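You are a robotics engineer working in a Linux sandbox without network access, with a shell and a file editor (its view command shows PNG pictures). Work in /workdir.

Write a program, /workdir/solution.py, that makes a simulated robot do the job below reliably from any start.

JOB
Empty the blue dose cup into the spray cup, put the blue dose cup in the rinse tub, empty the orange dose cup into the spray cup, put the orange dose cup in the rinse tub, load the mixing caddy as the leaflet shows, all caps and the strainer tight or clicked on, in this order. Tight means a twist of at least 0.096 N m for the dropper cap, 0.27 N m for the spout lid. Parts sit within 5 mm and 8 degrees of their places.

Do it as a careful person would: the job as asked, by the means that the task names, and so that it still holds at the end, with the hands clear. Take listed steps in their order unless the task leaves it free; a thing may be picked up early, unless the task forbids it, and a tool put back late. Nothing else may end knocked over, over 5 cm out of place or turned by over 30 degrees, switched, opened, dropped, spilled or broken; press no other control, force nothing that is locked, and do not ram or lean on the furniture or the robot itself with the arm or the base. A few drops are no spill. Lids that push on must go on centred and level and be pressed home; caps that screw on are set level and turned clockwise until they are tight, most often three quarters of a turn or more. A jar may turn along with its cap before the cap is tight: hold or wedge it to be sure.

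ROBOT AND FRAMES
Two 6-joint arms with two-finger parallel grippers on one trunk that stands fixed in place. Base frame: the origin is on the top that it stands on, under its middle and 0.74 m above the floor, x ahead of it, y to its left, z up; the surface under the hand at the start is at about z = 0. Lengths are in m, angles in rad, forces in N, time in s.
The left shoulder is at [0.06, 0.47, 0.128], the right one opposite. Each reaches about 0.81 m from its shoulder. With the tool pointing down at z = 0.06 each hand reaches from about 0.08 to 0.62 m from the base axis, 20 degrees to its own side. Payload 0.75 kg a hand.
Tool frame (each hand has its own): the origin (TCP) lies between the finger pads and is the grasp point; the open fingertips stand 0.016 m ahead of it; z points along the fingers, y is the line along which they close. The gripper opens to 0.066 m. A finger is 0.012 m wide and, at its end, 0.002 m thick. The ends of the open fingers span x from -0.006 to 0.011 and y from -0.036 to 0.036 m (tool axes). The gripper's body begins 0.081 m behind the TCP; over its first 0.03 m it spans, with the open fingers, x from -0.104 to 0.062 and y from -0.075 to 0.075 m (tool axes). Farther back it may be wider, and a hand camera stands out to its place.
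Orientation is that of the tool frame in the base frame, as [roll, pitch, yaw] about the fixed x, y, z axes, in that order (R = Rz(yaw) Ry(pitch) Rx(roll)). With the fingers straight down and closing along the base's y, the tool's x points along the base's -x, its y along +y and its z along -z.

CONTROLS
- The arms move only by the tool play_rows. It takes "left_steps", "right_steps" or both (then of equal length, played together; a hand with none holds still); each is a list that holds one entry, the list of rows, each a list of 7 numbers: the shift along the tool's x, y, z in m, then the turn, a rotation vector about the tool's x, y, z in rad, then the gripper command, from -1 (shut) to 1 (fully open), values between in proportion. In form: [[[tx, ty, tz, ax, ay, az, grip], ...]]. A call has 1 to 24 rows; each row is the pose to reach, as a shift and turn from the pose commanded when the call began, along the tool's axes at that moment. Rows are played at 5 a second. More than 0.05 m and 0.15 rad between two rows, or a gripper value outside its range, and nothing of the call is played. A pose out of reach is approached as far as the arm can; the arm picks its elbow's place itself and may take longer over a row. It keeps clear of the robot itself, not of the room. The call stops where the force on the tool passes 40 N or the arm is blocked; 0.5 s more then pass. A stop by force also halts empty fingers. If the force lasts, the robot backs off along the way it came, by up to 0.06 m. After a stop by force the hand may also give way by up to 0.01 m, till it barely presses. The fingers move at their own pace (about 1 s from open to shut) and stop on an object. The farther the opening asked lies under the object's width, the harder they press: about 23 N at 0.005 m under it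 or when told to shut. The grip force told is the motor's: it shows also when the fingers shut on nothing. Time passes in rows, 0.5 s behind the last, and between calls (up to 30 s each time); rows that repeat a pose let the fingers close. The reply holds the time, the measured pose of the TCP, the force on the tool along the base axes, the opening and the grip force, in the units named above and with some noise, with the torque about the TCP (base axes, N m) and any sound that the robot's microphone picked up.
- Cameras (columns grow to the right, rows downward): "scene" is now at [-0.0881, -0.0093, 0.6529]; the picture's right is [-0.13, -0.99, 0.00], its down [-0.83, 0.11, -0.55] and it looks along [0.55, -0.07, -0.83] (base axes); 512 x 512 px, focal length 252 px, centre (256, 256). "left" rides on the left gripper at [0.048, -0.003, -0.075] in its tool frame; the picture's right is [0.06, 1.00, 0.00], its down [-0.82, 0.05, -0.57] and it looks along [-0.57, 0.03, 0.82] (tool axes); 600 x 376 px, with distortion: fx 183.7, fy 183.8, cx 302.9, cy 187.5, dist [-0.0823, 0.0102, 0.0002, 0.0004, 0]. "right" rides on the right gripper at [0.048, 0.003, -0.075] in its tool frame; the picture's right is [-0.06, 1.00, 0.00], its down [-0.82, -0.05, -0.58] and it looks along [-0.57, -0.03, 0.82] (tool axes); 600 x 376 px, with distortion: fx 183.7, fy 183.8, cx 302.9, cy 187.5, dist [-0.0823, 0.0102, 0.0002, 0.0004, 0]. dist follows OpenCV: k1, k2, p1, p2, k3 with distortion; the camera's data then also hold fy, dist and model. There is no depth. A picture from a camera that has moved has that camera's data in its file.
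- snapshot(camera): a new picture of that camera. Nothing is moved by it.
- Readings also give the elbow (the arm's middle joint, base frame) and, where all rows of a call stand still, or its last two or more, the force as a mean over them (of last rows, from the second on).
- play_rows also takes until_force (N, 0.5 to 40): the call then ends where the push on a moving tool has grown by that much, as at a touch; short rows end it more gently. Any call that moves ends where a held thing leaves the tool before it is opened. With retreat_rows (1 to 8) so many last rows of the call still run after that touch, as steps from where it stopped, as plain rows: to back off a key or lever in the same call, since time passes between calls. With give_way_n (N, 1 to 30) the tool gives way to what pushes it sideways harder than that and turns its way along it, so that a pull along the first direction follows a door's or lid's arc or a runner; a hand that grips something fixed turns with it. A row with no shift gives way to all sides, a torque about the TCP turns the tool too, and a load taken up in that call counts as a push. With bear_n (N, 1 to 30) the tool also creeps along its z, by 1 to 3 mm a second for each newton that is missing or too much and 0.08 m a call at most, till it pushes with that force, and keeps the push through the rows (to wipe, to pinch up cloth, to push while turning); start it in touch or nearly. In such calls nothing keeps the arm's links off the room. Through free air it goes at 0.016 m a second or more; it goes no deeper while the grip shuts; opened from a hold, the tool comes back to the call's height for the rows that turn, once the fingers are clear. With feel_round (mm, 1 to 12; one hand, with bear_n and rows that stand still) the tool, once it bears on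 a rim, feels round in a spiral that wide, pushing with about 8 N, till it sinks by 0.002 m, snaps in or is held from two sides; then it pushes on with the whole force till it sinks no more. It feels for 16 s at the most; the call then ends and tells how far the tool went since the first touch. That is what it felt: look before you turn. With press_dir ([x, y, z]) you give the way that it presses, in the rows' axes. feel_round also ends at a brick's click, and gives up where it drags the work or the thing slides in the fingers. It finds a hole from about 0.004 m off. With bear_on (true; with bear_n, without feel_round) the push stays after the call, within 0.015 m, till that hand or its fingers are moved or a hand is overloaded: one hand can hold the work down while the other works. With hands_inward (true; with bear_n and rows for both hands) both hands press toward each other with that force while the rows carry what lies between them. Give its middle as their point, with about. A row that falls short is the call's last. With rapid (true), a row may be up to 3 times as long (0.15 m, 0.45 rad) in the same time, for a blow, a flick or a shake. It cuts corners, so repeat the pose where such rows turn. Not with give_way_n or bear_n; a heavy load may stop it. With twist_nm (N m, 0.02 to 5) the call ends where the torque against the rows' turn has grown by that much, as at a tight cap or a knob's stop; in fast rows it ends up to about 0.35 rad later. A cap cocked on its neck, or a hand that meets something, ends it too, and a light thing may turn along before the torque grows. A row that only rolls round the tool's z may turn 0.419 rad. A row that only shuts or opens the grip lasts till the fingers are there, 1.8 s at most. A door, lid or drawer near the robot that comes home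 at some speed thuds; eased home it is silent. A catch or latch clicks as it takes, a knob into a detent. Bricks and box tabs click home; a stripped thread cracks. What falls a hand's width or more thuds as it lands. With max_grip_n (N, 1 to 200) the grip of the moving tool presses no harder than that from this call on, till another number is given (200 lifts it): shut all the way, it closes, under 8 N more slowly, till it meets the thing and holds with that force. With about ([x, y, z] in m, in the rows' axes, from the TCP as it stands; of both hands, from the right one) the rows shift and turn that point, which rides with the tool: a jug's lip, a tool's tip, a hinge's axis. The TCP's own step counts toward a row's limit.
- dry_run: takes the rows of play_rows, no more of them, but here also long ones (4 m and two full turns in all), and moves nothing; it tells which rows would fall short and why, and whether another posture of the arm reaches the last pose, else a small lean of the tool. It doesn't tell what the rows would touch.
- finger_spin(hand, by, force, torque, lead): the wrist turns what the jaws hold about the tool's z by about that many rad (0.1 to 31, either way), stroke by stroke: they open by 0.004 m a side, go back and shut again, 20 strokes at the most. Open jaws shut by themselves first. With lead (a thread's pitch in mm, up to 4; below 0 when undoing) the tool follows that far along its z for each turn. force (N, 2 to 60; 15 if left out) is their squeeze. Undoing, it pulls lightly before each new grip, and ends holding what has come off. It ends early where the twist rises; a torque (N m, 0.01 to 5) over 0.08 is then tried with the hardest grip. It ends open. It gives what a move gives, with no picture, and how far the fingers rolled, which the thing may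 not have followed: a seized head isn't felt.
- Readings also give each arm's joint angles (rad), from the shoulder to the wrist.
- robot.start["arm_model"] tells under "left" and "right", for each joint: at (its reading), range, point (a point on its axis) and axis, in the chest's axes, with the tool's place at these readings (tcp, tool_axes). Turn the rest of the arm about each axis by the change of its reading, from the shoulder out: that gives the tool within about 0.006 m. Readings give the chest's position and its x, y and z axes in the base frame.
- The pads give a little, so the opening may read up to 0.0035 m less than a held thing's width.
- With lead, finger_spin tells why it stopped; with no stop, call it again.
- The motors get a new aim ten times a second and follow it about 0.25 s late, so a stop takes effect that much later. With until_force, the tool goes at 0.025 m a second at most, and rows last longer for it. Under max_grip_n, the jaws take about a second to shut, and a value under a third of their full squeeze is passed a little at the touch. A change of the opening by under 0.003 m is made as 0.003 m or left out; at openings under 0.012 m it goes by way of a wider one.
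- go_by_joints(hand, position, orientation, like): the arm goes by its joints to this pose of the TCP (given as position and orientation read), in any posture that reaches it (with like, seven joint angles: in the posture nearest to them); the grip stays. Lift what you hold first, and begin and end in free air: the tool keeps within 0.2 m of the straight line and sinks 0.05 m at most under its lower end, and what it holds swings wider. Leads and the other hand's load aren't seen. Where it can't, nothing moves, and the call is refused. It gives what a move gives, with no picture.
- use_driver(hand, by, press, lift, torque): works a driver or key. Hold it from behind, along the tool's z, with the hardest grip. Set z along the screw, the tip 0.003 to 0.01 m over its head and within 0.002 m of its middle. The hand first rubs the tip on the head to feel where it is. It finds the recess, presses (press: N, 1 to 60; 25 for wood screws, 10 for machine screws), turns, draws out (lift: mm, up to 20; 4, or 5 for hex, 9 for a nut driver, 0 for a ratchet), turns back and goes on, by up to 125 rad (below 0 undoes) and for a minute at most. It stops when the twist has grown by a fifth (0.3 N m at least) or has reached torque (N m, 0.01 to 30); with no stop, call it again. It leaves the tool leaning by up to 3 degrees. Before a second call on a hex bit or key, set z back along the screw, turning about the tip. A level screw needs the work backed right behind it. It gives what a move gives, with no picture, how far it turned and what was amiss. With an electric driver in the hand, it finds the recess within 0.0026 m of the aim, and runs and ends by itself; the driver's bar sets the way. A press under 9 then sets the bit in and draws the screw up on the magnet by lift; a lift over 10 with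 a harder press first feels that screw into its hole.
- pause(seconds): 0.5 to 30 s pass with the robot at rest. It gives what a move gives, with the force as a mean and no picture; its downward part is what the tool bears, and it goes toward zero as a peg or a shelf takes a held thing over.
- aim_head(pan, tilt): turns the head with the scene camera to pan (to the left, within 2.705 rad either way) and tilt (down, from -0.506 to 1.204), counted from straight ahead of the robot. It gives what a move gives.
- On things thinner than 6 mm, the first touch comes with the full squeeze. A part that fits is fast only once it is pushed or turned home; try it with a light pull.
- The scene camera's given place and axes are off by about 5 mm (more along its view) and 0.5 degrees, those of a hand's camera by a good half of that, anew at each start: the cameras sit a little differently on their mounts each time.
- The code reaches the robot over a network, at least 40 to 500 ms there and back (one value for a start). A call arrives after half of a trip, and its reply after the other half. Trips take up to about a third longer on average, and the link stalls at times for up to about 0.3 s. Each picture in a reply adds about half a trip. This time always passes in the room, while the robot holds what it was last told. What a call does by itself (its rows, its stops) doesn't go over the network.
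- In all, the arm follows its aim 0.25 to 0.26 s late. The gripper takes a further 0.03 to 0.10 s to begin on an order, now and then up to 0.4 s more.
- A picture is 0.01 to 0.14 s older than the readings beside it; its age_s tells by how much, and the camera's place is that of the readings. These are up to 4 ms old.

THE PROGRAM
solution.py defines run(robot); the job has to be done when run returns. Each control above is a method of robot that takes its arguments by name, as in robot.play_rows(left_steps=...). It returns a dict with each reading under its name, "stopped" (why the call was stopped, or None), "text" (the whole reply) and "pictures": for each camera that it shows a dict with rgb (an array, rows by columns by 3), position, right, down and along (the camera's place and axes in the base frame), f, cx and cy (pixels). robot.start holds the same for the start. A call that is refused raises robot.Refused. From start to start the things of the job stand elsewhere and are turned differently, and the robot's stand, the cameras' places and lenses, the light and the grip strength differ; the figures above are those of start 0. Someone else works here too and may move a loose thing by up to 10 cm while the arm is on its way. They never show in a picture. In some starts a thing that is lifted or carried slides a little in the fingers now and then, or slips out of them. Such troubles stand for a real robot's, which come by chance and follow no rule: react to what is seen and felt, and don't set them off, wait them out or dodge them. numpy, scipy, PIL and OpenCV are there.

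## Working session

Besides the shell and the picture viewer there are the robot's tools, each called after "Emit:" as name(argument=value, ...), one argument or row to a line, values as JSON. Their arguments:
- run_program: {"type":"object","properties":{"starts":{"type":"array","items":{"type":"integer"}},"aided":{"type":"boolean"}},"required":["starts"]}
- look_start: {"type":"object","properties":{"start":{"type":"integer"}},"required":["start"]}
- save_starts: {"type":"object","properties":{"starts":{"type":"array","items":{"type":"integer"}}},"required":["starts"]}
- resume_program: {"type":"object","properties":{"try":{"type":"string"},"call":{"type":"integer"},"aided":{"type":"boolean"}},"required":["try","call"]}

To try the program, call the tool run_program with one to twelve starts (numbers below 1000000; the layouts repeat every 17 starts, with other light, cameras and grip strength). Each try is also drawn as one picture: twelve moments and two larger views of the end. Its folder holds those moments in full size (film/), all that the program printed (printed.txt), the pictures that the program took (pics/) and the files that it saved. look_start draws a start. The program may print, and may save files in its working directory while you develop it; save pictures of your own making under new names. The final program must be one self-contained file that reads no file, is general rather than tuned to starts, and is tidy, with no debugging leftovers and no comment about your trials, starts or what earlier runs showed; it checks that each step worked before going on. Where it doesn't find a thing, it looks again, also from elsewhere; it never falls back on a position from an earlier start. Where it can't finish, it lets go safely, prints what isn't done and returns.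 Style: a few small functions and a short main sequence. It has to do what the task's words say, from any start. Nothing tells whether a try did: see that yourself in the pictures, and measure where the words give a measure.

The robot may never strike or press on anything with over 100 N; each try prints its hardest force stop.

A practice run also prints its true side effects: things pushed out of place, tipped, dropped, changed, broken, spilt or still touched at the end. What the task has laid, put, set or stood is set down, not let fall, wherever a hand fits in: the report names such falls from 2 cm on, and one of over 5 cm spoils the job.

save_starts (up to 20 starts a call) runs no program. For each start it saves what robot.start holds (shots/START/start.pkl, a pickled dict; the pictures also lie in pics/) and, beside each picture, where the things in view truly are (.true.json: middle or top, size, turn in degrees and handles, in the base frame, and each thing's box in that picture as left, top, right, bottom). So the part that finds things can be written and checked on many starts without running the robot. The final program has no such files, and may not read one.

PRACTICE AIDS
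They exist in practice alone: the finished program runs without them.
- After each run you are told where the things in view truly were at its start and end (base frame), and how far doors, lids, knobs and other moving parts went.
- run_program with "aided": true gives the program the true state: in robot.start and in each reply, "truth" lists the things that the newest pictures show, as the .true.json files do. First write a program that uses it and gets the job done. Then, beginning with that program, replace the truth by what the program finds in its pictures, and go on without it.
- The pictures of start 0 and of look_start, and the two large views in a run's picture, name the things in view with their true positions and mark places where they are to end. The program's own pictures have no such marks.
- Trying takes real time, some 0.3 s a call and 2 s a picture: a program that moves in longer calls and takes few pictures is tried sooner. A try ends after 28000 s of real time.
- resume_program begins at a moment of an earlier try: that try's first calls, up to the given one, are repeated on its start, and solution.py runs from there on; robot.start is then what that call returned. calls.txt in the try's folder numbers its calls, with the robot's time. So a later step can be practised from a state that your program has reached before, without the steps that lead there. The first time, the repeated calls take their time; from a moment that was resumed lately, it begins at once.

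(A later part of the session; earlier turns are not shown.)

View /tmp/a.png

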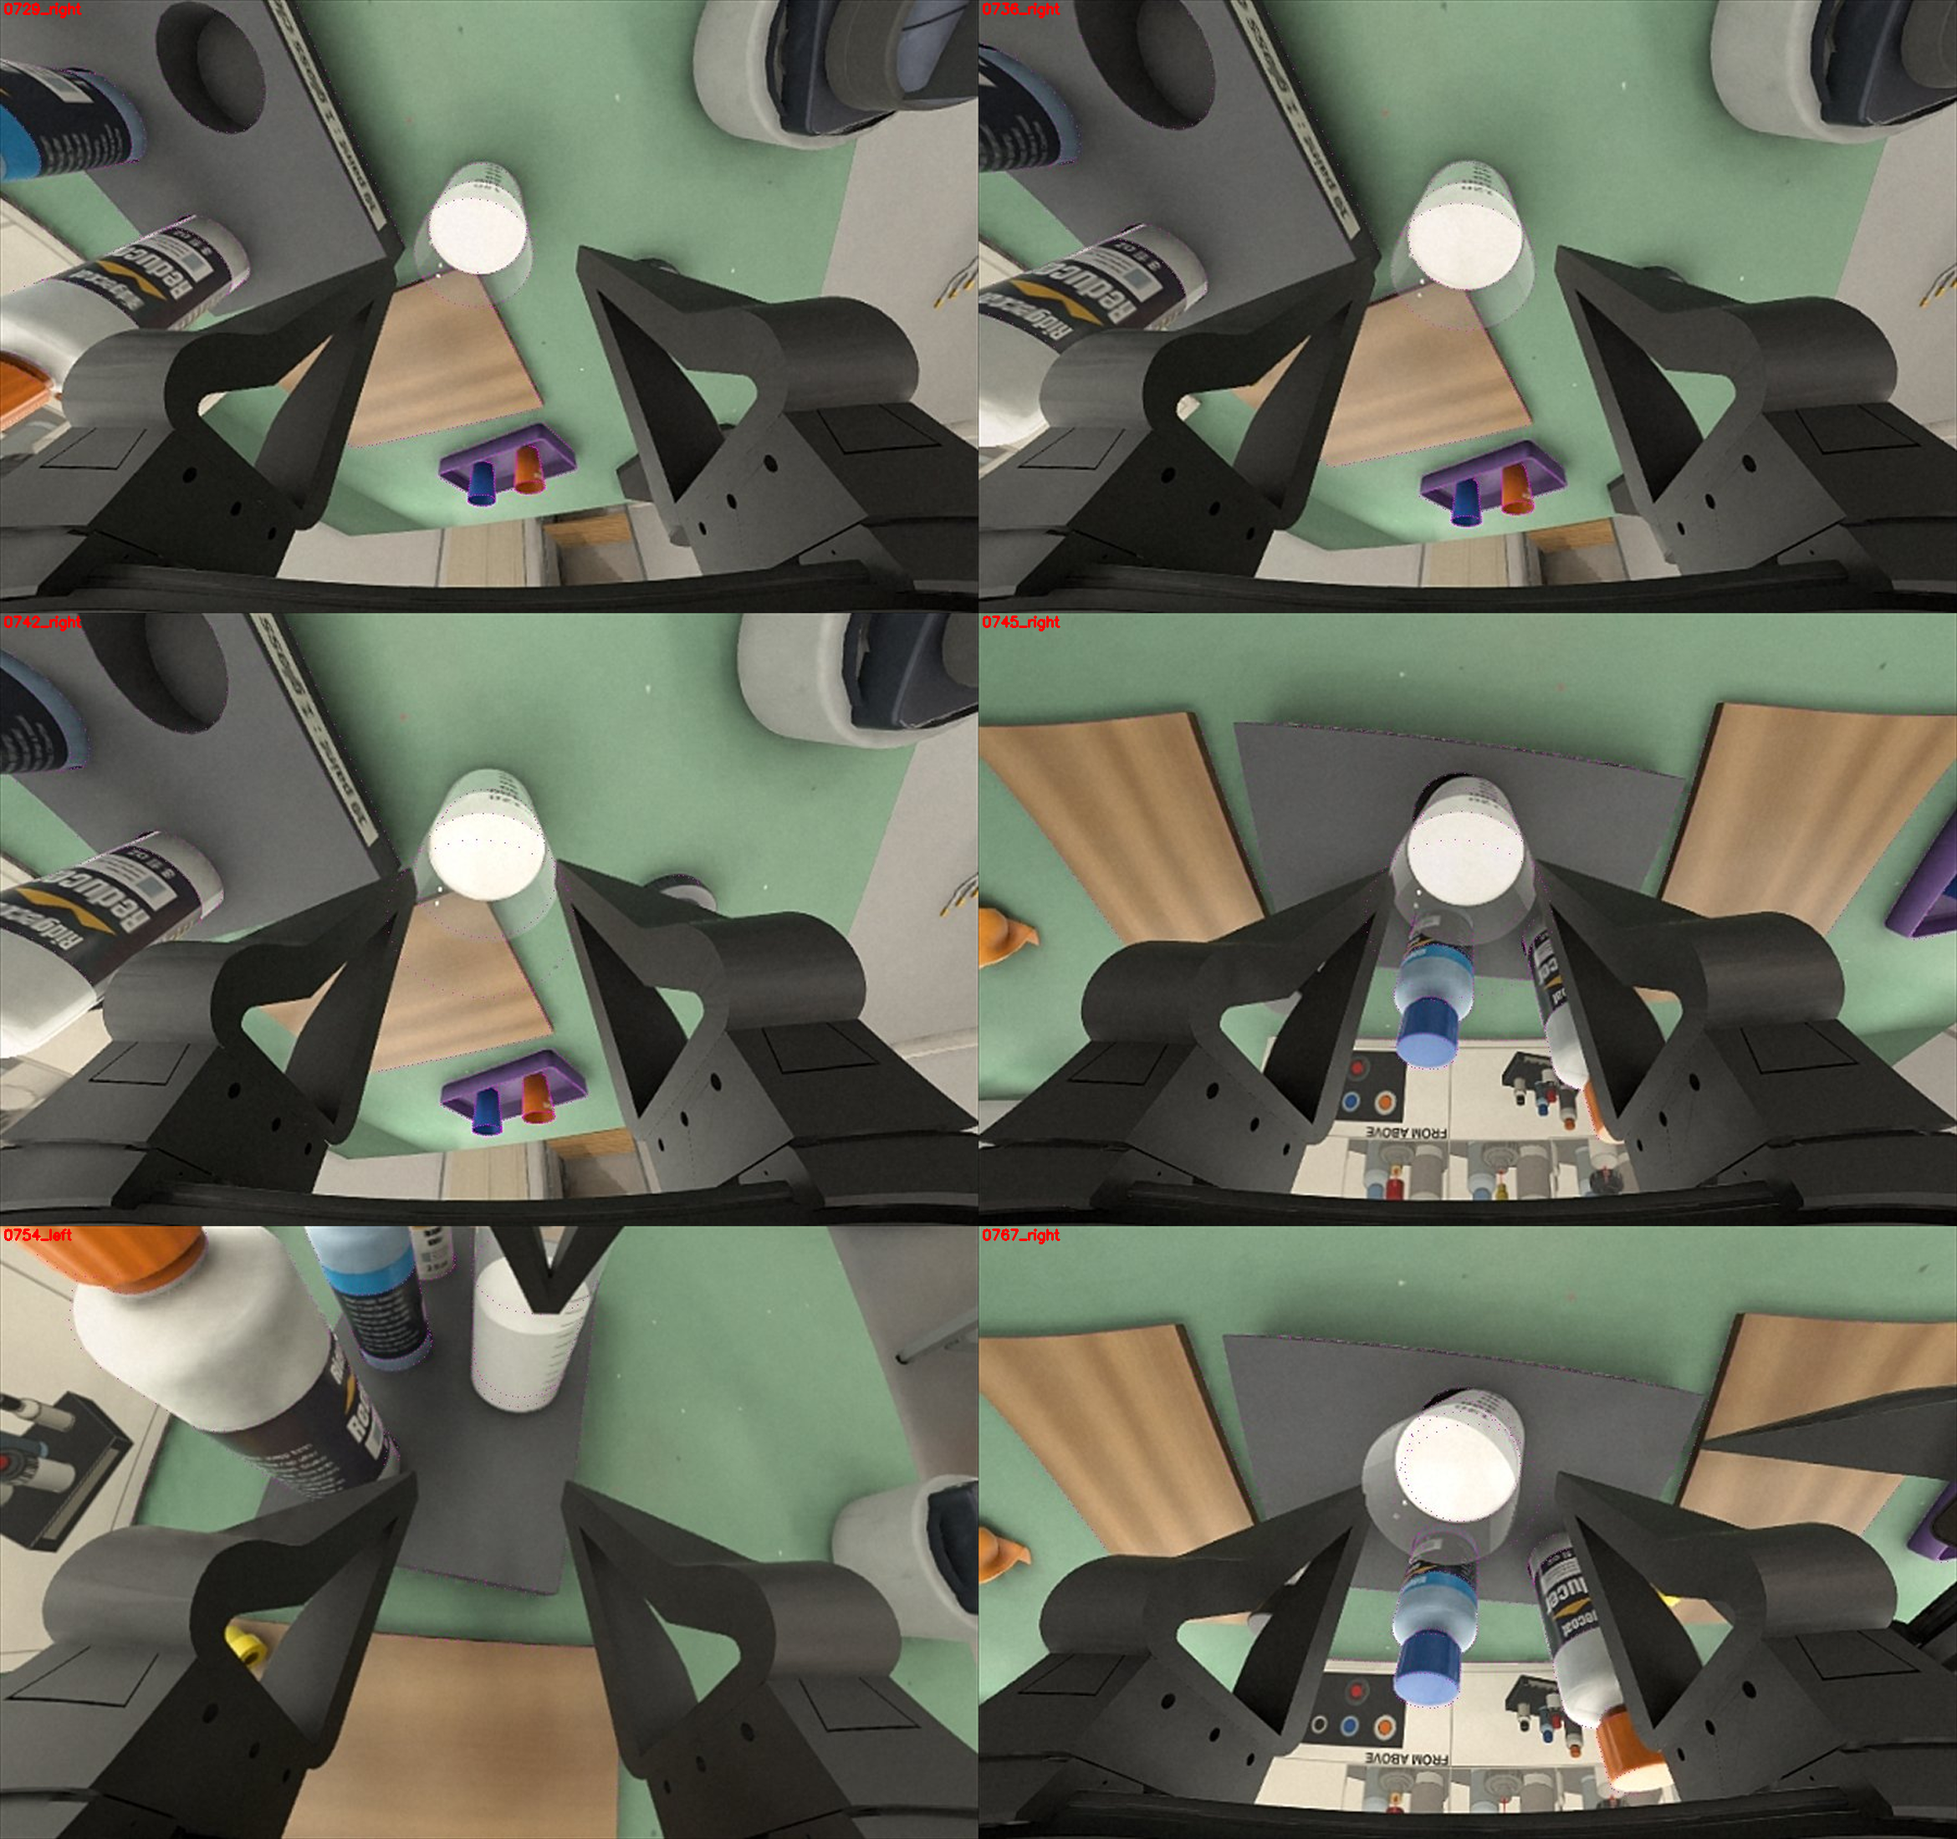

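```bash
cd /workdir/src; cat p6_looking.py; cat p3_vision.py
```

```text
# ---------------------------------------------------------------- looking

TOUR = ((0.33, 0.06, 0.28), (0.48, 0.25, 0.27), (0.33, 0.38, 0.25), (0.15, 0.2, 0.25),
        (0.2, 0.02, 0.25), (0.42, 0.05, 0.26), (0.33, 0.05, 0.3), (0.35, 0.25, 0.33))


class Cell:
    """The robot with what it believes."""

    def __init__(self, robot):
        belief = Belief()
        self.robot, self.arms = robot, [Arm(robot, belief, name) for name in SHOULDERS]
        self.world, self.view = World(belief, self.arms), None
        for arm, partner in (self.arms, self.arms[::-1]):
            arm.partner = partner
            arm.take_command()

    def picture(self, camera):
        self.view = self.world.view(camera, self.robot.snapshot(camera=camera.name)["pictures"][camera.name])
        if camera in self.arms:
            camera.q = self.view.setting
        return self.view

    def look(self, camera, *focus, vague=False):
        """Takes a picture and corrects the belief with it; gives for each thing the share of its outline that was found."""
        world = self.world
        camera.forget_posture()
        view, before = self.picture(camera), world.belief.saved()
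        shares = world.correct(view, world.known(), vague_slot=camera.slot if vague else None)
        shares.pop(world["leaflet"], None)
        strays = [thing for thing, share in shares.items() if share < (WELL_FOUND_SHARE if thing in focus else FOUND_SHARE)]
        if strays and not vague:
            world.belief.restore(before)
            world.correct(view, [thing for thing in world.known() if thing not in strays])
            shares.update({thing: world.follow_up(thing, view) for thing in strays if thing in focus or not thing.rides})
        for thing, share in shares.items():
            thing.doubted = share < (0.6 if thing.doubted else MISSED_SHARE)
        return shares

    def aim(self, arm, target, distance, earlier=(), side=None):
        """Points a hand's camera at a place."""
        travel(self.world, arm, *islice(viewpoints(self.world, arm, np.asarray(target), distance, earlier, side), 0, 24, 3))

    def free_arms(self, near=0):
        """The arms that hold nothing, the one nearer to a place first."""
        return sorted((arm for arm in self.arms if not self.world.load_of(arm)), key=lambda arm: norm(arm.told_shoulder[:3, 3] - near))

    def rest(self, *arms):
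        """Takes some free arms, or all, out of the way, the higher hand first."""
        for arm in 2 * sorted(arms or self.free_arms(), key=lambda arm: -arm.tool[2, 3]):
            if effort(arm.q, HOME) > 0.1:
                with suppress(Trouble):
                    travel(self.world, arm, HOME)

    @contextmanager
    def wary_of(self, thing):
        """Keeps the hands above a thing that may be anywhere."""
        self.rest()
        self.world.unseen_height = thing.shape.height + 0.01
        try:
            yield
        finally:
            self.world.unseen_height = 0


def tour(cell, vague_looks=0):
    """Pictures of the whole table from the free hands."""
    views = []
    for arm in cell.free_arms():
        postures = []
        for x, y, distance in TOUR:
            with suppress(Trouble):
                cell.aim(arm, (x, y * np.sign(arm.told_shoulder[Y, 3]), 0), distance + cell.world.whims() / 30, postures)
                cell.look(arm, vague=len(postures) < vague_looks)
                postures.append(arm.q)
                views.append(cell.view)
        cell.rest(arm)
    return views


def look_round(cell, place, distance, count):
    """Pictures of a place from several sides, from the nearest free hand that can take them."""
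    views = []
    for arm in cell.free_arms(place):
        with suppress(Trouble):
            while len(views) < count:
                if arm.partner in cell.free_arms():
                    cell.rest(arm.partner)
                cell.aim(arm, place, distance, [view.setting for view in views if view.camera is arm])
                cell.look(arm)
                views.append(cell.view)
    return views


def find_furniture(cell):
    """Finds caddy, boards and tub in the scene picture: the cups' board is left of the caddy, the bottles' right of it."""
    world, view = cell.world, cell.picture(cell.world.head)
    for name in FLOOR_HEIGHTS:
        low, high = TABLE_LOW.copy(), TABLE_HIGH.copy()
        if name.endswith("board"):
            (low if name == "cup board" else high)[Y] = world["caddy"].middle[Y]
        for pose, _ in world.search(world[name], [view], low, high):
            world[name].put(pose, world.resting_spread(world[name], 8 * MM))
    world.correct(view, world.known())
    for flat in world.known():
        world.unsettle(flat)
    return view


def survey(cell):
    """Looks over the whole table with both hands, which also shows the errors of arms and cameras, and finds all things."""
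    world = cell.world
    for arm in cell.arms:
        arm.follow([HOME])
    views = [find_furniture(cell), *tour(cell, vague_looks=3)]
    world.correct(views[0], world.known())
    for view in views:
        view.refresh()
    world.locate([world[name] for name in FLOOR_HEIGHTS if not world[name].known], views)
    world.locate([world["leaflet"]], views, low=world["caddy"].middle[:2] + (0.08, -0.4))
    world.locate([world[name] for name in PARTS], views)
    world.unseen_height = 0
    for thing in sorted((world[name] for name in PARTS), key=lambda thing: (not thing.known, thing.middle[Y])):
        with suppress(Trouble):
            find(cell, thing)


def inspect(cell, thing):
    """Looks at a thing closely from two sides and decides anew how it rests; tells how surely it is there, more so if seated."""
    world = cell.world
    views = look_round(cell, thing.middle, 0.07 + 1.2 * thing.shape.reach, 2) or [cell.picture(world.head)]
    world.reconsider(thing, views, thing.middle, 0.025)
    thing.doubted = False
    return world.agreement(thing, views) + 0.33 * bool(thing.base)


def hollowness(view, end, radius):
    """How much darker than its rim the end of a cap is inside, on both sides of the line of sight."""
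    face, arc = along(end[:3, 3], end[:3, 2], view.eye - end[:3, 3]), radius * circle(36)[6:13]
    return 1 - max(view.brightness(carry(face, 0.5 * side)) / (view.brightness(carry(face, 0.88 * side)) + 1) for side in (arc, -arc))


def find_open_end(cell, cap):
    """Looks at those ends of a loose cap that can be seen, and turns the belief over if its top is the hollow one."""
    turned_over, evidence = shift(z=cap.shape.height) @ turn(X, np.pi), 0
    for end, sign in (turned_over, 1), (np.eye(4), -1):
        for arm in cell.free_arms(cap.middle):
            with suppress(Trouble):
                cell.aim(arm, (cap.pose @ end)[:3, 3], 0.08, side=-(cap.pose @ end)[:3, 2])
                cell.look(arm, cap)
                evidence += sign * (hollowness(cell.view, cap.pose @ end, cap.shape.radius) - 0.27)
                break
    if evidence > 0:
        cap.put(cap.pose @ turned_over, spread(MM, 0.5 * MM, DEG, DEG))


def hunt(cell, thing, place, reach, ruled_out, best):
    """Looks over an area and inspects the likeliest places there; gives the better of that find and the best so far."""
    world = cell.world
    views = [cell.picture(world.head), *(tour(cell) if reach == 1 else look_round(cell, place, 0.24, 4))]
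    for _ in range(3):
        thing.known = False
        world.reconsider(thing, views, place, reach, ruled_out)
        if not thing.known:
            break
        ruled_out.append(thing.middle)
        best = max(best, (inspect(cell, thing), thing.saved()), key=lambda found: found[0])
        if best[0] > SURE_SHARE:
            break
    thing.restore(best[1])
    return best


def find(cell, thing):
    """Makes sure where a thing is: looks where it was last seen, then round that place, then over the whole table."""
    place, ruled_out = thing.middle, []
    with cell.wary_of(thing) if thing.doubted else nullcontext():
        best = thing.known and inspect(cell, thing), thing.saved()
    for reach, enough in [(0.14, SURE_SHARE)] * thing.known + [(1, SURE_SHARE), (1, LIKELY_SHARE)]:
        if best[0] < enough:
            with cell.wary_of(thing):
                best = hunt(cell, thing, place, reach, ruled_out, best)
    if best[0] < LIKELY_SHARE and not thing.base:
        raise Trouble(f"the {thing.name} is nowhere to be seen")
    if thing.name in (*DROPPER_CAPS, "dust cap") and not thing.base:
        find_open_end(cell, thing)


# ---------------------------------------------------------------- pictures

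TABLE_RGB = np.array([119, 148, 127], np.float32)
# Ranges of hue, saturation and brightness, in the light that gives the table TABLE_RGB.
PALETTE = (
    (TABLE, (-170, -120), (0.045, 0.14), (-0.9, 0.4)),
    (GROUND, (-170, -120), (0.05, 0.14), (-0.8, 0.4)),
    (GROUND, (-65, -25), (0.06, 0.16), (-0.6, 0.4)),
    (WOOD, (-65, -25), (0.045, 0.14), (-1.3, 0.35)),
    (BLACK, (-360, 360), (-1, 0.045), (-9, -0.35)),
    (BLACK, (-360, 360), (-1, 0.11), (-9, -0.95)),
    (GREY, (-360, 360), (-1, 0.042), (-9, 0.2)),
    (GREY, (-360, 360), (-1, 0.11), (-9, -0.95)),
    (SLATE, (-360, 360), (-1, 0.035), (-0.55, 0.0)),
    (WHITE, (-360, 360), (-1, 0.045), (-0.12, 9)),
    (ORANGE, (-62, -20), (0.165, 1), (-9, 9)),
    (BLUE, (98, 142), (0.115, 1), (-9, 0.5)),
    (BLUE, (95, 155), (0.06, 1), (-9, -0.5)),
    (SKY, (100, 170), (0.025, 0.22), (-0.45, 9)),
    (YELLOW, (-108, -66), (0.12, 1), (-0.9, 9)),
    (RED, (-14, 14), (0.16, 1), (-9, 9)),
    (PURPLE, (42, 88), (0.07, 1), (-9, 0.4)),
)
# The same colours under sheen or in glaring light, where they count only against a background that is none of these.
PALE_PALETTE = (
    (ORANGE, (-95, -15), (0.06, 1), (-9, 9)),
    (BLUE, (92, 155), (0.04, 1), (-9, 0.5)),
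    (SKY, (-360, 360), (-1, 0.045), (0.1, 9)),
    (RED, (-20, 20), (0.07, 1), (-9, 9)),
    (PURPLE, (35, 92), (0.035, 1), (-9, 9)),
)


@lru_cache
def colour_table(pale=False):
    """How surely each shade is each colour, from 0 to 1."""
    red, green, blue = grid(*[np.arange(80) * 4.0 + 2] * 3).T
    total = red + green + blue + 30
    features = (np.arctan2(blue - green, red - green) / DEG, np.hypot(blue - green, red - green) / total,
                np.log(total / (TABLE_RGB.sum() + 30)))
    table = np.zeros((len(total), OTHER + 1), np.float32)
    for colour, *ranges in PALETTE + PALE_PALETTE * pale:
        inside = [np.clip(0.5 + np.minimum(value - low, high - value) / blur, 0, 1)
                  for value, (low, high), blur in zip(features, ranges, (12, 0.025, 0.2))]
        table[:, colour] = np.maximum(table[:, colour], np.prod(inside, 0))
    return table


def shade_of(rgb, gain):
    """The colour table's row for each pixel; where bright light has clipped the red of a warm colour, it is guessed."""
    red, green, blue = np.moveaxis(rgb.astype(np.float32), -1, 0)
    red = red + np.maximum(green - blue, 0) * ((red > 248) & (red - green > 0.4 * (green - blue)))
    red, green, blue = (np.clip(channel * factor / 4, 0, 79).astype(np.int32) for channel, factor in zip((red, green, blue), gain))
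    return (red * 80 + green) * 80 + blue


def told_camera(picture):
    axes = Rotation.from_matrix(np.stack([picture["right"], picture["down"], picture["along"]], -1))
    return pose_of(picture["position"], axes.as_matrix())


class View:
    """A picture with the camera that took it and the robot's parts as they stood."""

    def __init__(self, camera, picture, robot_bodies):
        self.camera, self.rgb, self.robot_bodies = camera, picture["rgb"], robot_bodies
        self.setting = camera.setting(told_camera(picture))
        self.focal = np.array([picture["f"], picture.get("fy", picture["f"])])
        self.centre = np.array([picture["cx"], picture["cy"]]) - 0.5
        self.lens = picture.get("dist", np.zeros(5))
        pixels = self.rgb[::2, ::2].reshape(-1, 3).astype(np.float32)
        table = pixels[(pixels[:, 1] > 1.15 * pixels[:, 0]) & (pixels[:, 1] > 1.08 * pixels[:, 2]) & (pixels[:, 1] > 50)]
        if len(table) > 1500:
            camera.gain = TABLE_RGB / np.median(table, 0)
        self.gain, self.shades = camera.gain, shade_of(self.rgb, camera.gain)
        self.refresh()

    def refresh(self):
        self.pose = self.camera.camera_at(self.setting)
        self.eye = self.pose[:3, 3]

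    def twists(self):
        return self.camera.belief.twists(self.camera.slot, lambda errors: self.camera.camera_at(self.setting, errors))

    def project(self, points):
        """Pixels of points, and whether they lie in the picture."""
        x, y, depth = (self.pose[:3, :3].T @ (points - self.eye).reshape(-1, 3).T).reshape(3, *points.shape[:-1])
        x, y = x / np.maximum(depth, 1e-3), y / np.maximum(depth, 1e-3)
        (k1, k2, p1, p2), square = self.lens[:4], x * x + y * y
        scale = 1 + square * (k1 + k2 * square) + 2 * (p2 * x + p1 * y)
        column = (x * scale + square * p2) * self.focal[0] + self.centre[0]
        row = (y * scale + square * p1) * self.focal[1] + self.centre[1]
        inside = (column > 3) & (row > 3) & (column < self.rgb.shape[1] - 4) & (row < self.rgb.shape[0] - 4) & (square < 5)
        return np.stack([column, row], -1).clip(-100, 1000), inside

    def shades_at(self, points):
        pixels, inside = self.project(points)
        cells = (pixels * inside[..., None] + 0.5).astype(int)
        return self.shades[cells[..., 1], cells[..., 0]], inside

    def brightness(self, points):
        pixels = self.project(points)[0][None].astype(np.float32)
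        return np.median(cv2.remap(self.rgb, pixels, None, cv2.INTER_LINEAR).sum(-1))

    def strips(self, pixels, normals, offsets):
        """The colours along a line across each outline point."""
        lines = pixels[:, None] + offsets[:, None] * normals[:, None]
        image, sideways = self.rgb.astype(np.float32), normals[:, None, ::-1] * (1, -1)
        return sum(cv2.remap(image, (lines + k * sideways).astype(np.float32), None, cv2.INTER_CUBIC, borderMode=cv2.BORDER_REPLICATE)
                   for k in (-1, 0, 1)) / 3


def hidden(eye, points, bodies, margin):
    """Whether the lines of sight to points pass through one of the bodies, or nearer to it than the margin."""
    length, rays = norm(points - eye), unit(points - eye)
    blocked = np.zeros(len(points), bool)
    for shape, pose in bodies:
        middle = pose[:3, :3] @ shape.opaque.middle + pose[:3, 3] - eye
        nearest = rays @ middle
        half = np.sqrt(np.maximum((shape.opaque.reach + margin) ** 2 - middle @ middle + nearest ** 2, 0))
        start, end = np.maximum(nearest - half, 0), np.minimum(nearest + half, length - 2 * MM)
        near = np.nonzero((start < end) & ~blocked)[0]
        if not len(near):
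            continue
        way = np.linspace(start[near], end[near], 24, axis=-1)
        distance = shape.opaque.distance(carry(inverse(pose), eye + way[..., None] * rays[near, None]))
        blocked[near] = (distance < np.minimum(0.1 * (length[near, None] - way) - 0.8 * MM, margin)).any(-1)
    return blocked


def find_edges(view, outline, pixels, normals, reach):
    """For each outline point: how far out along its normal the fitting edge lies, and how sure that is."""
    offsets = np.arange(-np.ceil(reach.max()) - 4, np.ceil(reach.max()) + 4.1, 0.5)
    strips = view.strips(pixels, normals, offsets)
    strength = 2 * norm(gaussian_filter1d(strips * view.gain, 1.2, axis=1, order=1))
    shades = shade_of(strips, view.gain)
    inner = gaussian_filter1d([colour_table()[shades, outline["inner"][:, None]], colour_table(True)[shades, outline["inner"][:, None]] / 2], 1)
    before, behind = np.roll(inner, 4, -1), np.roll(inner, -4, -1)
    clear, crease = (outline["inner"] == CLEAR)[:, None], (outline["inner"] == outline["outer"])[:, None]
    fine = np.clip((5 - reach[:, None]) / 2.5, 0, 1)
    colours = np.where(crease, 0, (before - behind).max(0, initial=0)) + fine * np.where(clear, 0.5, 0.08 + 0.3 * before[0])
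    peak = (strength >= np.roll(strength, 1, 1)) & (strength >= np.roll(strength, -1, 1)) & (np.abs(offsets) <= reach[:, None])
    sureness = peak * np.clip((strength - 2) / 6, 0, 1) * colours
    best = (sureness * np.sqrt(np.minimum(strength, 25)) * np.exp(-(offsets / reach[:, None]) ** 2)).argmax(1).clip(1, len(offsets) - 2)
    rows = np.arange(len(best))
    left, middle, right = (strength[rows, best + k] for k in (-1, 0, 1))
    between = np.clip((left - right) / np.minimum(left - 2 * middle + right, -1e-6), -1, 1)
    return offsets[best] + 0.25 * between, np.minimum(sureness[rows, best], 1)


@lru_cache(None)
def sketch(shape, direction):
    """Pairs of points just inside and outside a shape's outline, and its colour there, from a rough direction."""
    eye = shape.middle + 0.4 * unit(np.array(direction) + 0.01)
    outline = shape.outline(eye)
    outline = outline[(outline["inner"] != outline["outer"]) & (outline["inner"] != CLEAR)]
    outline = outline[~hidden(eye, outline["point"], [(shape, np.eye(4))], -0.5 * MM)]
    outline = outline[np.linspace(0, len(outline) - 1, min(len(outline), int(24 + 400 * shape.reach))).astype(int)]
    sight = unit(outline["point"] - eye)
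    across = unit(np.cross(outline["tangent"], sight))
    across *= np.sign((across * outline["outward"]).sum(-1, keepdims=True)) * np.clip(shape.reach / 5, 3 * MM, 4.5 * MM)
    return np.stack([outline["point"] - across, outline["point"] + across], 1), outline["inner"]


def resemblance(view, shape, poses):
    """How well a picture shows a shape at each of many poses, 1 at best; the more poses, the fewer points."""
    stride = 1 + min(len(poses) // 700, 3)
    poses = shape.facing(poses, view.eye)
    eyes = carry(inverse(poses), view.eye[None])[:, 0]
    directions = np.round(4 * unit(eyes - shape.middle)).astype(int)
    groups, scores = directions @ (100, 10, 1), np.zeros(len(poses))
    for group in np.unique(groups):
        members = groups == group
        direction = directions[members.argmax()]
        pairs, colours = (values[::stride] for values in sketch(shape, tuple(direction)))
        shades, inside = view.shades_at(carry(poses[members], pairs.swapaxes(0, 1)[:, None]))
        inner, outer = colour_table()[shades, colours]
        ground_inside, ground_outside = colour_table()[shades, np.where(colours == WOOD, TABLE, GROUND)]
        votes = inner * (1 - 0.85 * outer) + 0.45 * (1 - inner) * ((1 - ground_inside) * ground_outside - ground_inside)
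        pale_inner, pale_outer = colour_table(True)[shades, colours]
        votes += pale_inner * (1 - pale_outer) * np.maximum(0.8 - votes, 0)
        scores[members] = (inside.all(0) * votes).sum(-1) / np.maximum(inside.all(0).sum(-1), 0.6 * len(colours))
    return scores
```

```bash
cd /workdir/dev; cat tr.py ck.py raw.py; cat ../src/p2b_things.py
```

```text
# dev: tracing, checkpoints
from dv import *
import os,traceback,functools
T0=time.time()
LOG=open('out.txt','a',buffering=1) if os.path.basename(os.getcwd())!='dev' else sys.stdout
G={'R':None,'cell':None,'depth':0,'npic':0}
def note(*a):
    R=G['R']; print(f"[{R.n if R else 0:4d}]"+'  '*G['depth'],*a,file=LOG)
class Rec:
    def __init__(s,robot,n=0):
        s.r=robot; s.n=n; s.log=[('start',{},robot.start)]; s.start=robot.start; s.Refused=robot.Refused; s.truth={}; s.last=robot.start
    def __getattr__(s,n):
        def f(**k):
            r=getattr(s.r,n)(**k); s.n+=1; s.last=r
            s.log.append((n,k,{a:b for a,b in r.items() if a!='pictures'}))
            if r.get('stopped'): note('STOPPED',r['stopped'])
            t=r.get('text','')
            for line in t.split('\n'):
                if not line.startswith(('clock','left_','right_','chest','head','taken','stops so far','right joints','left joints')) and line.strip(): note('TEXT',line[:200])
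            for x in r.get('truth') or []:
                if isinstance(x,dict) and 'name' in x:
                    try: s.truth[truth_name(x)]=x
                    except Exception: pass
            return r
        return f
    def save(s): pickle.dump(s.log,open('log.pkl','wb'))
def short(x):
    if isinstance(x,(Thing,ArmModel,Head)): return x.name
    if isinstance(x,Grip): return f'grip(w{x.width*1000:.0f},l{np.arctan2(-x.pose[0,2],-x.pose[2,2])/DEG:.0f})'
    if isinstance(x,Hold): return f'hold({x.arm.name},{short(x.grip)},{len(x.poses) if x.poses.ndim>2 else 1})'
    if isinstance(x,Seat): return f'seat({short(x.base)},{x.pose[:3,3].round(3)})'
    if isinstance(x,(float,np.floating)): return f'{x:.4g}'
    if isinstance(x,np.ndarray): return str(x.round(3)) if x.size<=6 else ('P'+str(x[:3,3].round(3)) if x.shape==(4,4) else '..')
    if isinstance(x,(Cell,World)): return ''
    if isinstance(x,(tuple,list)): return '('+','.join(short(y) for y in x[:6])+')'
    if isinstance(x,(str,int,bool,type(None))): return str(x)
    return type(x).__name__
def wrap(owner,name,result=False):
    f=getattr(owner,name)
    @functools.wraps(f)
    def g(*a,**k):
        note(name,*[short(x) for x in a],*[f'{p}={short(x)}' for p,x in k.items()]); G['depth']+=1
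        try: r=f(*a,**k)
        except Trouble as e:
            if not getattr(e,'told',0): note('TROUBLE',e); e.told=1
            raise
        finally: G['depth']-=1
        if result: note(' ->',short(r))
        return r
    setattr(owner,name,g)
    if owner is lib: globals()[name]=g
def abbr(n): w=n.split(); return w[0][:5] if len(w)==1 else w[0][:3]+'_'+w[1][:3]
_look=Cell.look
def look(self,camera,*focus,vague=False):
    w=self.world; before={t:t.local_pose for t in w.known()}; tool0=camera.tool if camera is not w.head else None
    sh=_look(self,camera,*focus,vague=vague); v=self.view; G['npic']+=1; n=G['R'].n
    mv={t:gap(p,t.local_pose) for t,p in before.items()}
    note('look',camera.name,'' if tool0 is None else 'dtool '+str((gap(tool0,camera.tool)[:3]*1000).round(1)),' '.join(f"{abbr(t.name)}:{100*x:.0f}"+(f"({norm(mv[t][:3])*1000:.1f},{norm(mv[t][3:])/DEG:.1f})" if norm(mv[t][:3])>.001 or norm(mv[t][3:])>DEG else '') for t,x in sh.items() if x<.5 and t.name!='leaflet' or t in focus or t.holder or norm(mv[t][:3])>.001 or norm(mv[t][3:])>DEG))
    if G.get('ov',True):
        os.makedirs('ov',exist_ok=True); cv2.imwrite(f'ov/{n:04d}_{camera.name}.jpg',overlay(w,v,1.5)[...,::-1],[1,85])
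    return sh
Cell.look=look
_settle=Arm.settle
def settle(self,tool,*a,**k):
    n=G['R'].n; r=_settle(self,tool,*a,**k); g=gap(tool,self.tool); note('settle',self.name,'calls',G['R'].n-n,'err',(g[:3]*1000).round(1),(g[3:]*1000).round(0)); return r
Arm.settle=settle
_sf=Arm.set_fingers
def sf(self,*a,**k):
    t=self.tool; r=_sf(self,*a,**k); note('fingers',self.name,short(a),'->',self.width,self.reply[self.name+'_finger_force'],'moved',(gap(t,self.tool)[:3]*1000).round(1)); return r
Arm.set_fingers=sf
def checkpoint(cell,tag):
    R=cell.robot; cell.robot=None
    for a in cell.arms: a.robot=None
    pickle.dump((cell,R.n),open(f'ck_{tag}.pkl','wb')); cell.robot=R
    for a in cell.arms: a.robot=R
    note('CHECKPOINT',tag,'call',R.n)
def begin(robot,ck=None):
    if ck:
        cell,n=pickle.load(open(ck if ck.startswith('/') else '/workdir/runs/'+ck,'rb')); R=Rec(robot,n); cell.robot=R
        for a in cell.arms:
            q=a.q; a.robot=R; a.learned=np.clip(a.learned,-.003,.003) if 'old' in G else a.learned
            if a.name+'_position' in robot.start: a.read(robot.start)
            if norm(q-a.q)>.03: print('RESUME MISMATCH',a.name,q-a.q); G['R']=R; a.take_command()
        for a,b in (cell.arms,cell.arms[::-1]): a.partner=b
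        G['R']=R
    else:
        R=G['R']=Rec(robot); cell=Cell(R)
    G['cell']=cell
    return cell
def guarded(f):
    def run(robot):
        t0=time.time()
        try: f(robot)
        except Exception: s=traceback.format_exc(); note(s); print(s[-600:])
        finally:
            G['R'].save(); print('real',round(time.time()-t0),'cpu',round(time.process_time()),'calls',G['R'].n)
    return run
def truth_gap(thing):
    x=G['R'].truth.get(thing.name.replace('capped ',''))
    return x and (np.round(1000*(np.array(x.get('centre',x.get('top')))-thing.middle),1),'tilt',x.get('tilt'),round(tilt_of(thing.pose)/DEG,1))
for n in('pick','inspect','survey','set_down','let_go','stopover','find','tour','recover','park','pour','press','make_room'): wrap(lib,n,n in('inspect','stopover'))

_follow=Arm.follow
def follow(self,waypoints,*a,**k):
    q0=self.q; le=self.learned.copy(); r=_follow(self,waypoints,*a,**k)
    if r and k.get('free',True) and k.get('push') is None:
        held=[t.name for t in G['cell'].world.known() if t.holder is self] if G['cell'] else []
        pickle.dump((self.name,q0,np.array(waypoints),self.q,le,held),open('moves.pkl','ab'))
    return r
Arm.follow=follow
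def tr(n): x=G['R'].truth.get(n); return x and (x['centre'],x['yaw'],x['tilt'],x.get('foot_top_z'))
for n in('screw_on','approach','lower'): wrap(lib,n,n=='lower')
_stroke=lib.stroke
def stroke(cell,cap,twist,count,*a):
    r=_stroke(cell,cap,twist,count,*a); jar=cap.base and cap.base.name
    note('stroke',count,short(twist.grip),'resisted',r,'cap',(cap.middle*1000).round(1),'tilt',round(tilt_of(cap.pose)/DEG,1),tr(cap.name),jar and tr(jar)); return r
lib.stroke=stroke
_ho=lib.hollowness
def ho(*a):
    r=_ho(*a); note('hollowness %.2f'%r); return r
lib.hollowness=ho
wrap(lib,'find_open_end')
from dv import *
def load(path):
    import glob
    a,b=path.split('/'); cell,n=pickle.load(open(glob.glob(f'/workdir/runs/{a}')[0]+f'/ck_{b}.pkl','rb'))
    for a,b in (cell.arms,cell.arms[::-1]): a.partner=b
    return cell
def why(w,arm,q,width=None,without=()):
    out=[]
    for i,(shape,pose) in enumerate(arm.bodies(q,width)[:-1]):
        p=carry(pose,shape.skin)
        for name,b in [(t.name,(t.shape,t.pose)) for t in w.known() if t not in without]+[('fix%d'%k,f) for k,f in enumerate(FIXTURES)]+[('partner%d'%k,f) for k,f in enumerate(arm.partner.bodies())]:
            out.append((round(float(1000*clearance(p,[b]).min()),1),i,name))
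        out.append((round(float(1000*p[:,2].min()),1),i,'table'))
    return sorted(out)[:3]
# raw(run, n): the raw picture that belongs to overlay number n
import glob,cv2
def raw(run,n):
    ov=sorted(glob.glob(f'/workdir/runs/{run}/ov/*')); f=[x for x in ov if int(x.split('/')[-1][:4])==n][0]; cam=f.split('_')[-1][:-4]
    o=cv2.resize(cv2.imread(f),(150,94),interpolation=cv2.INTER_AREA).astype(float)
    fs=sorted(glob.glob(f'/workdir/runs/{run}/pics/*_{cam}.png'))
    best=min(fs,key=lambda p:abs(cv2.resize(cv2.imread(p),(150,94),interpolation=cv2.INTER_AREA)-o).mean())
    return best


def dose_cup(colour):
    return Lathe((0, 0, 0, colour), (14, 0, 0.5, colour), (17.6, 44, 0, colour), (0, 44, 0, colour))


def bottle(radius, shoulder, neck_foot, neck_radius, collar_top, height, colour, collar, *labels):
    return Lathe((0, 0, 0, colour), (radius, 0, 2.5, colour), *((radius, z, 0, band) for z, band in labels),
                 (radius, shoulder, 3, colour), (neck_radius, neck_foot, 0, collar), (neck_radius, collar_top, 0, colour),
                 (neck_radius, height, 0.3, colour), (0, height, 0, colour))


def plain_cap(radius, height, colour):
    return Lathe((0, 0, 0, colour), (radius, 0, 0.3, colour), (radius, height, 1, colour), (0, height, 0, colour))


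@dataclass
class Thread:
    """The cap that belongs on a jar, how far it overlaps the jar when set on and when tight, and the twist to reach."""
    cap: str
    loose: float
    tight: float
    torque: float


HOLES = {"reducer": (0.038, 0.080, 0.0265, 0.008), "gloss": (0.038, -0.005, 0.022, 0.008),
         "paint": (0.038, -0.080, 0.019, 0.008), "spray cup": (-0.038, 0.0, 0.027, 0.008)}
FLATS = {
    "caddy": Block(*levels(160, 250, 0, 32), SLATE, BLACK, tuple(HOLES.values())),
    "cup board": Block(*levels(250, 180, 0, 8), WOOD, WOOD),
    "bottle board": Block(*levels(250, 160, 0, 8), WOOD, WOOD),
    "rinse tub": Tub(160, 90, 22, 4, PURPLE),
    "leaflet": Block((0, 0, 190, -210, 210), (266, 130, 134, -210, 210), WHITE, WHITE),
}
PARTS = {
    "reducer": bottle(25.6, 122.3, 128.5, 11.6, 137.7, 148, WHITE, ORANGE, (40, GREY), (100, WHITE)),
    "gloss": bottle(21.1, 92.4, 98.5, 10.6, 107.8, 118, SKY, BLUE, (31.5, GREY), (70, SKY)),
    "paint": bottle(18.1, 70.5, 77.5, 9.6, 86.5, 97, WHITE, BLACK),
    "spray cup": ClearCup(26, 82, 44),
    "blue dose cup": dose_cup(BLUE),
    "orange dose cup": dose_cup(ORANGE),
    "spout lid": Lathe((0, 0, 0, GREY), (29.9, 0, 0.5, GREY), (29.9, 13.8, 1, GREY), (20, 13.8, 0, GREY), (16, 20, 0, GREY),
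                       (10, 20, 0, GREY), (10, 34, 0.3, GREY), (6.5, 34, 0, BLACK), (0, 34, 0, BLACK)),
    "orange cap": plain_cap(14.65, 19, ORANGE),
    "blue cap": plain_cap(13.65, 19, BLUE),
    "black cap": plain_cap(12.65, 19, BLACK),
    "dust cap": plain_cap(13.7, 28.3, RED),
    "strainer": Lathe((0, 0, 0, YELLOW), (6.1, 0, 0.5, YELLOW), (6.1, 13.3, 0, YELLOW), (8.5, 13.3, 0, YELLOW),
                      (8.5, 22.3, 0.3, YELLOW), (0, 22.3, 0, YELLOW)),
}
BOTTLES, DROPPER_CAPS = ("reducer", "gloss", "paint"), ("orange cap", "blue cap", "black cap")
THREADS = {**{jar: Thread(cap, 10.5 * MM, 14.5 * MM, 0.17) for jar, cap in zip(BOTTLES, DROPPER_CAPS)},
           "spray cup": Thread("spout lid", 6 * MM, 10.5 * MM, 0.31)}
SHAPES = {**FLATS, **PARTS, **{"capped " + jar: Capped(PARTS[jar], PARTS[thread.cap], PARTS[jar].height - thread.tight)
                               for jar, thread in THREADS.items()}}
DOSE_CUPS = ("blue dose cup", "orange dose cup")
OPEN_CUPS = (*DOSE_CUPS, "spray cup", "capped spray cup")
FINGERS = [(sign, Block((z0, x0, x1, *sorted((sign * y0, sign * y1))), (z1, x2, x3, *sorted((sign * y2, sign * y3))), spacing=spacing))
           for sign in (1, -1) for z0, x0, x1, y0, y1, z1, x2, x3, y2, y3, spacing in
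           ((-45, -23, 25, 6, 27, 16, -3, 10.5, 0, 3, (30, 30, 7)), (-78, -24, 24, 6, 28, -45, -23, 25, 6, 27, 25))]
HAND_BLOCKS = [Block((z0, x0, x1, -half, half), (z1, x2, x3, -half, half)) for z0, x0, x1, z1, x2, x3, half in
               ((-97, -28, 28, -77, -28, 28, 75), (-133, -80, -25, -113, -111, -25, 22), (-113, -111, -70, -94, -104, -96, 22),
                (-93, 28, 63, -72, 28, 63, 12), (-130, -37, 20, -97, -37, 20, 20), (-215, -32, 36, -130, -36, 38, 36))]
FOREARM_BLOCK = Block((-30, -28, 28, -36, 36), (325, -28, 28, -36, 36), spacing=35)
UPPER_ARM_BLOCK = Block((0, -25, 25, -45, 45), (320, -25, 80, -45, 45), spacing=30)
PEDESTAL = Lathe((0, 0, 0, BLACK), (106, 0, 0, BLACK), (106, 9, 0, BLACK), (72, 9, 0, BLACK), (72, 160, 0, BLACK), (0, 160, 0, BLACK))
POLE_FOOT, POLE = plain_cap(52, 30, SLATE), Block((0, -34, 34, -30, 30), (560, -125, -80, -24, 24))
FIXTURES = [(PEDESTAL, shift(*place[:2])) for place in SHOULDERS.values()] + [(POLE_FOOT, shift()), (POLE, shift())]
TABLE_LOW, TABLE_HIGH = np.array([-0.04, -0.70]), np.array([0.72, 0.54])
FLOOR_HEIGHTS = {"caddy": 0.032, "cup board": 0.008, "bottle board": 0.008, "rinse tub": 0.004}
STANDING_OR_LYING = ((False, [0]), (True, np.arange(0, 360, 15) * DEG))
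WAYS_TO_REST = {**{name: ((False, np.arange(-24, 25, 4) * DEG),) for name in FLATS},
                "rinse tub": ((False, np.arange(-90, 90, 6) * DEG),), "spout lid": STANDING_OR_LYING[:1]}
```

```bash
cd /workdir/runs/042_start38; ls pics | head -8; ls pics | wc -l; cat pics/$(ls pics | grep json | sed -n 10p) | head -c 900; echo; sed -n 740,746p calls.txt | cut -c1-200; ls /workdir/dev; cat /workdir/dev/dv.py
```

```text
000_left.json
000_left.png
000_right.json
000_right.png
000_scene.json
000_scene.png
006_scene.json
006_scene.png
538
{"position": [0.21, 0.0541, 0.2564], "right": [-0.0541, 0.9985, 0.0051], "down": [0.3412, 0.0136, 0.9399], "along": [0.9385, 0.0525, -0.3413], "f": 183.7, "cx": 302.9, "cy": 187.5, "fy": 183.8, "dist": [-0.0823, 0.0102, 0.0002, 0.0004, 0], "model": "radial", "age_s": 0.034}
740 1704.5 s play_rows
741 1706.9 s play_rows
742 1707.0 s snapshot
743 1713.9 s play_rows
744 1715.1 s play_rows
745 1715.3 s snapshot
746 1718.0 s play_rows
D.pkl
P0.pkl
W0.pkl
X.pkl
__pycache__
a1.py
a2.py
a3.py
a4.py
a5.py
a6.py
a7.py
b1.py
b2.py
b3.py
b4.py
b5.py
build.py
c1.py
c2.py
c3.py
c4.py
c5.py
cad0.py
cands.pkl
cfg.json
ck.py
d1.py
d2.py
d3.py
d4.py
dv.py
e1.py
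e10.py
e11.py
e12.py
e2.py
e3.py
e4.py
e5.py
e6.py
e7.py
e8.py
e9.py
ed.py
edit1.py
edit2.py
edit3.py
f1.py
full.py
g1.py
g2.py
g3.py
h1.py
kin0.py
l1.py
l10.py
l2.py
l3.py
l4.py
l5.py
l6.py
l7.py
l8.py
l9.py
lay.py
leaf.pkl
lg.sh
lib.py
m1.py
m2.py
m3.py
m4.py
mask_left.npy
mask_right.npy
mock.py
pal.pkl
pr1.py
pr2.py
raw.py
s1.py
sh.py
su.sh
survey0.py
t1.py
tr.py
v1.py
v2.py
vis0.py
# dev helpers on top of lib
import pickle,json,time,sys
sys.path.insert(0,'/workdir/dev')
import lib
from lib import *
np.set_printoptions(precision=4,suppress=True,linewidth=200)
def tile(ims,n,path):
    h,w=max(i.shape[0] for i in ims),max(i.shape[1] for i in ims); W=np.zeros((h*((len(ims)+n-1)//n),w*n,3),np.uint8)
    for j,im in enumerate(ims): W[j//n*h:j//n*h+im.shape[0],j%n*w:j%n*w+im.shape[1]]=im
    cv2.imwrite(path,W[...,::-1])
def readq(arm,r):
    arm.q=JOINT_SIGNS[arm.name]*np.array(r[arm.name+'_joint angles'])[[0,1,3,4,5,6]]; arm.width=r[arm.name+'_width']
def new_world():
    b=Belief(); arms=[ArmModel(b,n) for n in('left','right')]; arms[0].partner,arms[1].partner=arms[::-1]; return World(b,arms)
def overlay(w,view,s=1,robot=False,crop=None):
    A=np.array([[s,0,(s-1)/2],[0,s,(s-1)/2]],float); size=(int(view.rgb.shape[1]*s),int(view.rgb.shape[0]*s))
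    if crop is not None:
        c=view.project(crop[0])[0]; s=crop[2]/(2*crop[1]*view.focal[0]/norm(crop[0]-view.eye)); A=np.array([[s,0,crop[2]/2-s*c[0]],[0,s,crop[2]/2-s*c[1]]]); size=(crop[2],crop[2])
    im=cv2.warpAffine(view.rgb,A,size,flags=cv2.INTER_CUBIC)
    def dots(P,c):
        uv,ok=view.project(P)
        for u in (uv[ok]@A[:,:2].T+A[:,2]).round().astype(int):
            if 0<=u[0]<size[0] and 0<=u[1]<size[1]: im[u[1]:u[1]+1+(s>2.5),u[0]:u[0]+1+(s>2.5)]=c
    for t in w.known(): dots(t.placed(w.visible_outline(view,t)),(255,0,255))
    if robot:
        for sh,p in view.robot_bodies+FIXTURES: dots(carry(p,sh.skin),(255,255,0))
    return im
def truth_name(t):
    n=t['name'].replace(' dropper','').replace('paint strainer','strainer').replace('mixing ','').replace(' inside','')
    if n=='dropper cap': n={29:'orange cap',27:'blue cap',25:'black cap'}[round(t['size'][0]*1000)]
    return n
def truths(s):
    T={}
    for c in('scene','left','right'):
        for t in json.load(open(f'/workdir/shots/{s%17}/pics/000_{c}.true.json'))['things']: T.setdefault(truth_name(t),t)
    return T
if not hasattr(lib,'look_over'): lib.look_over=None
```

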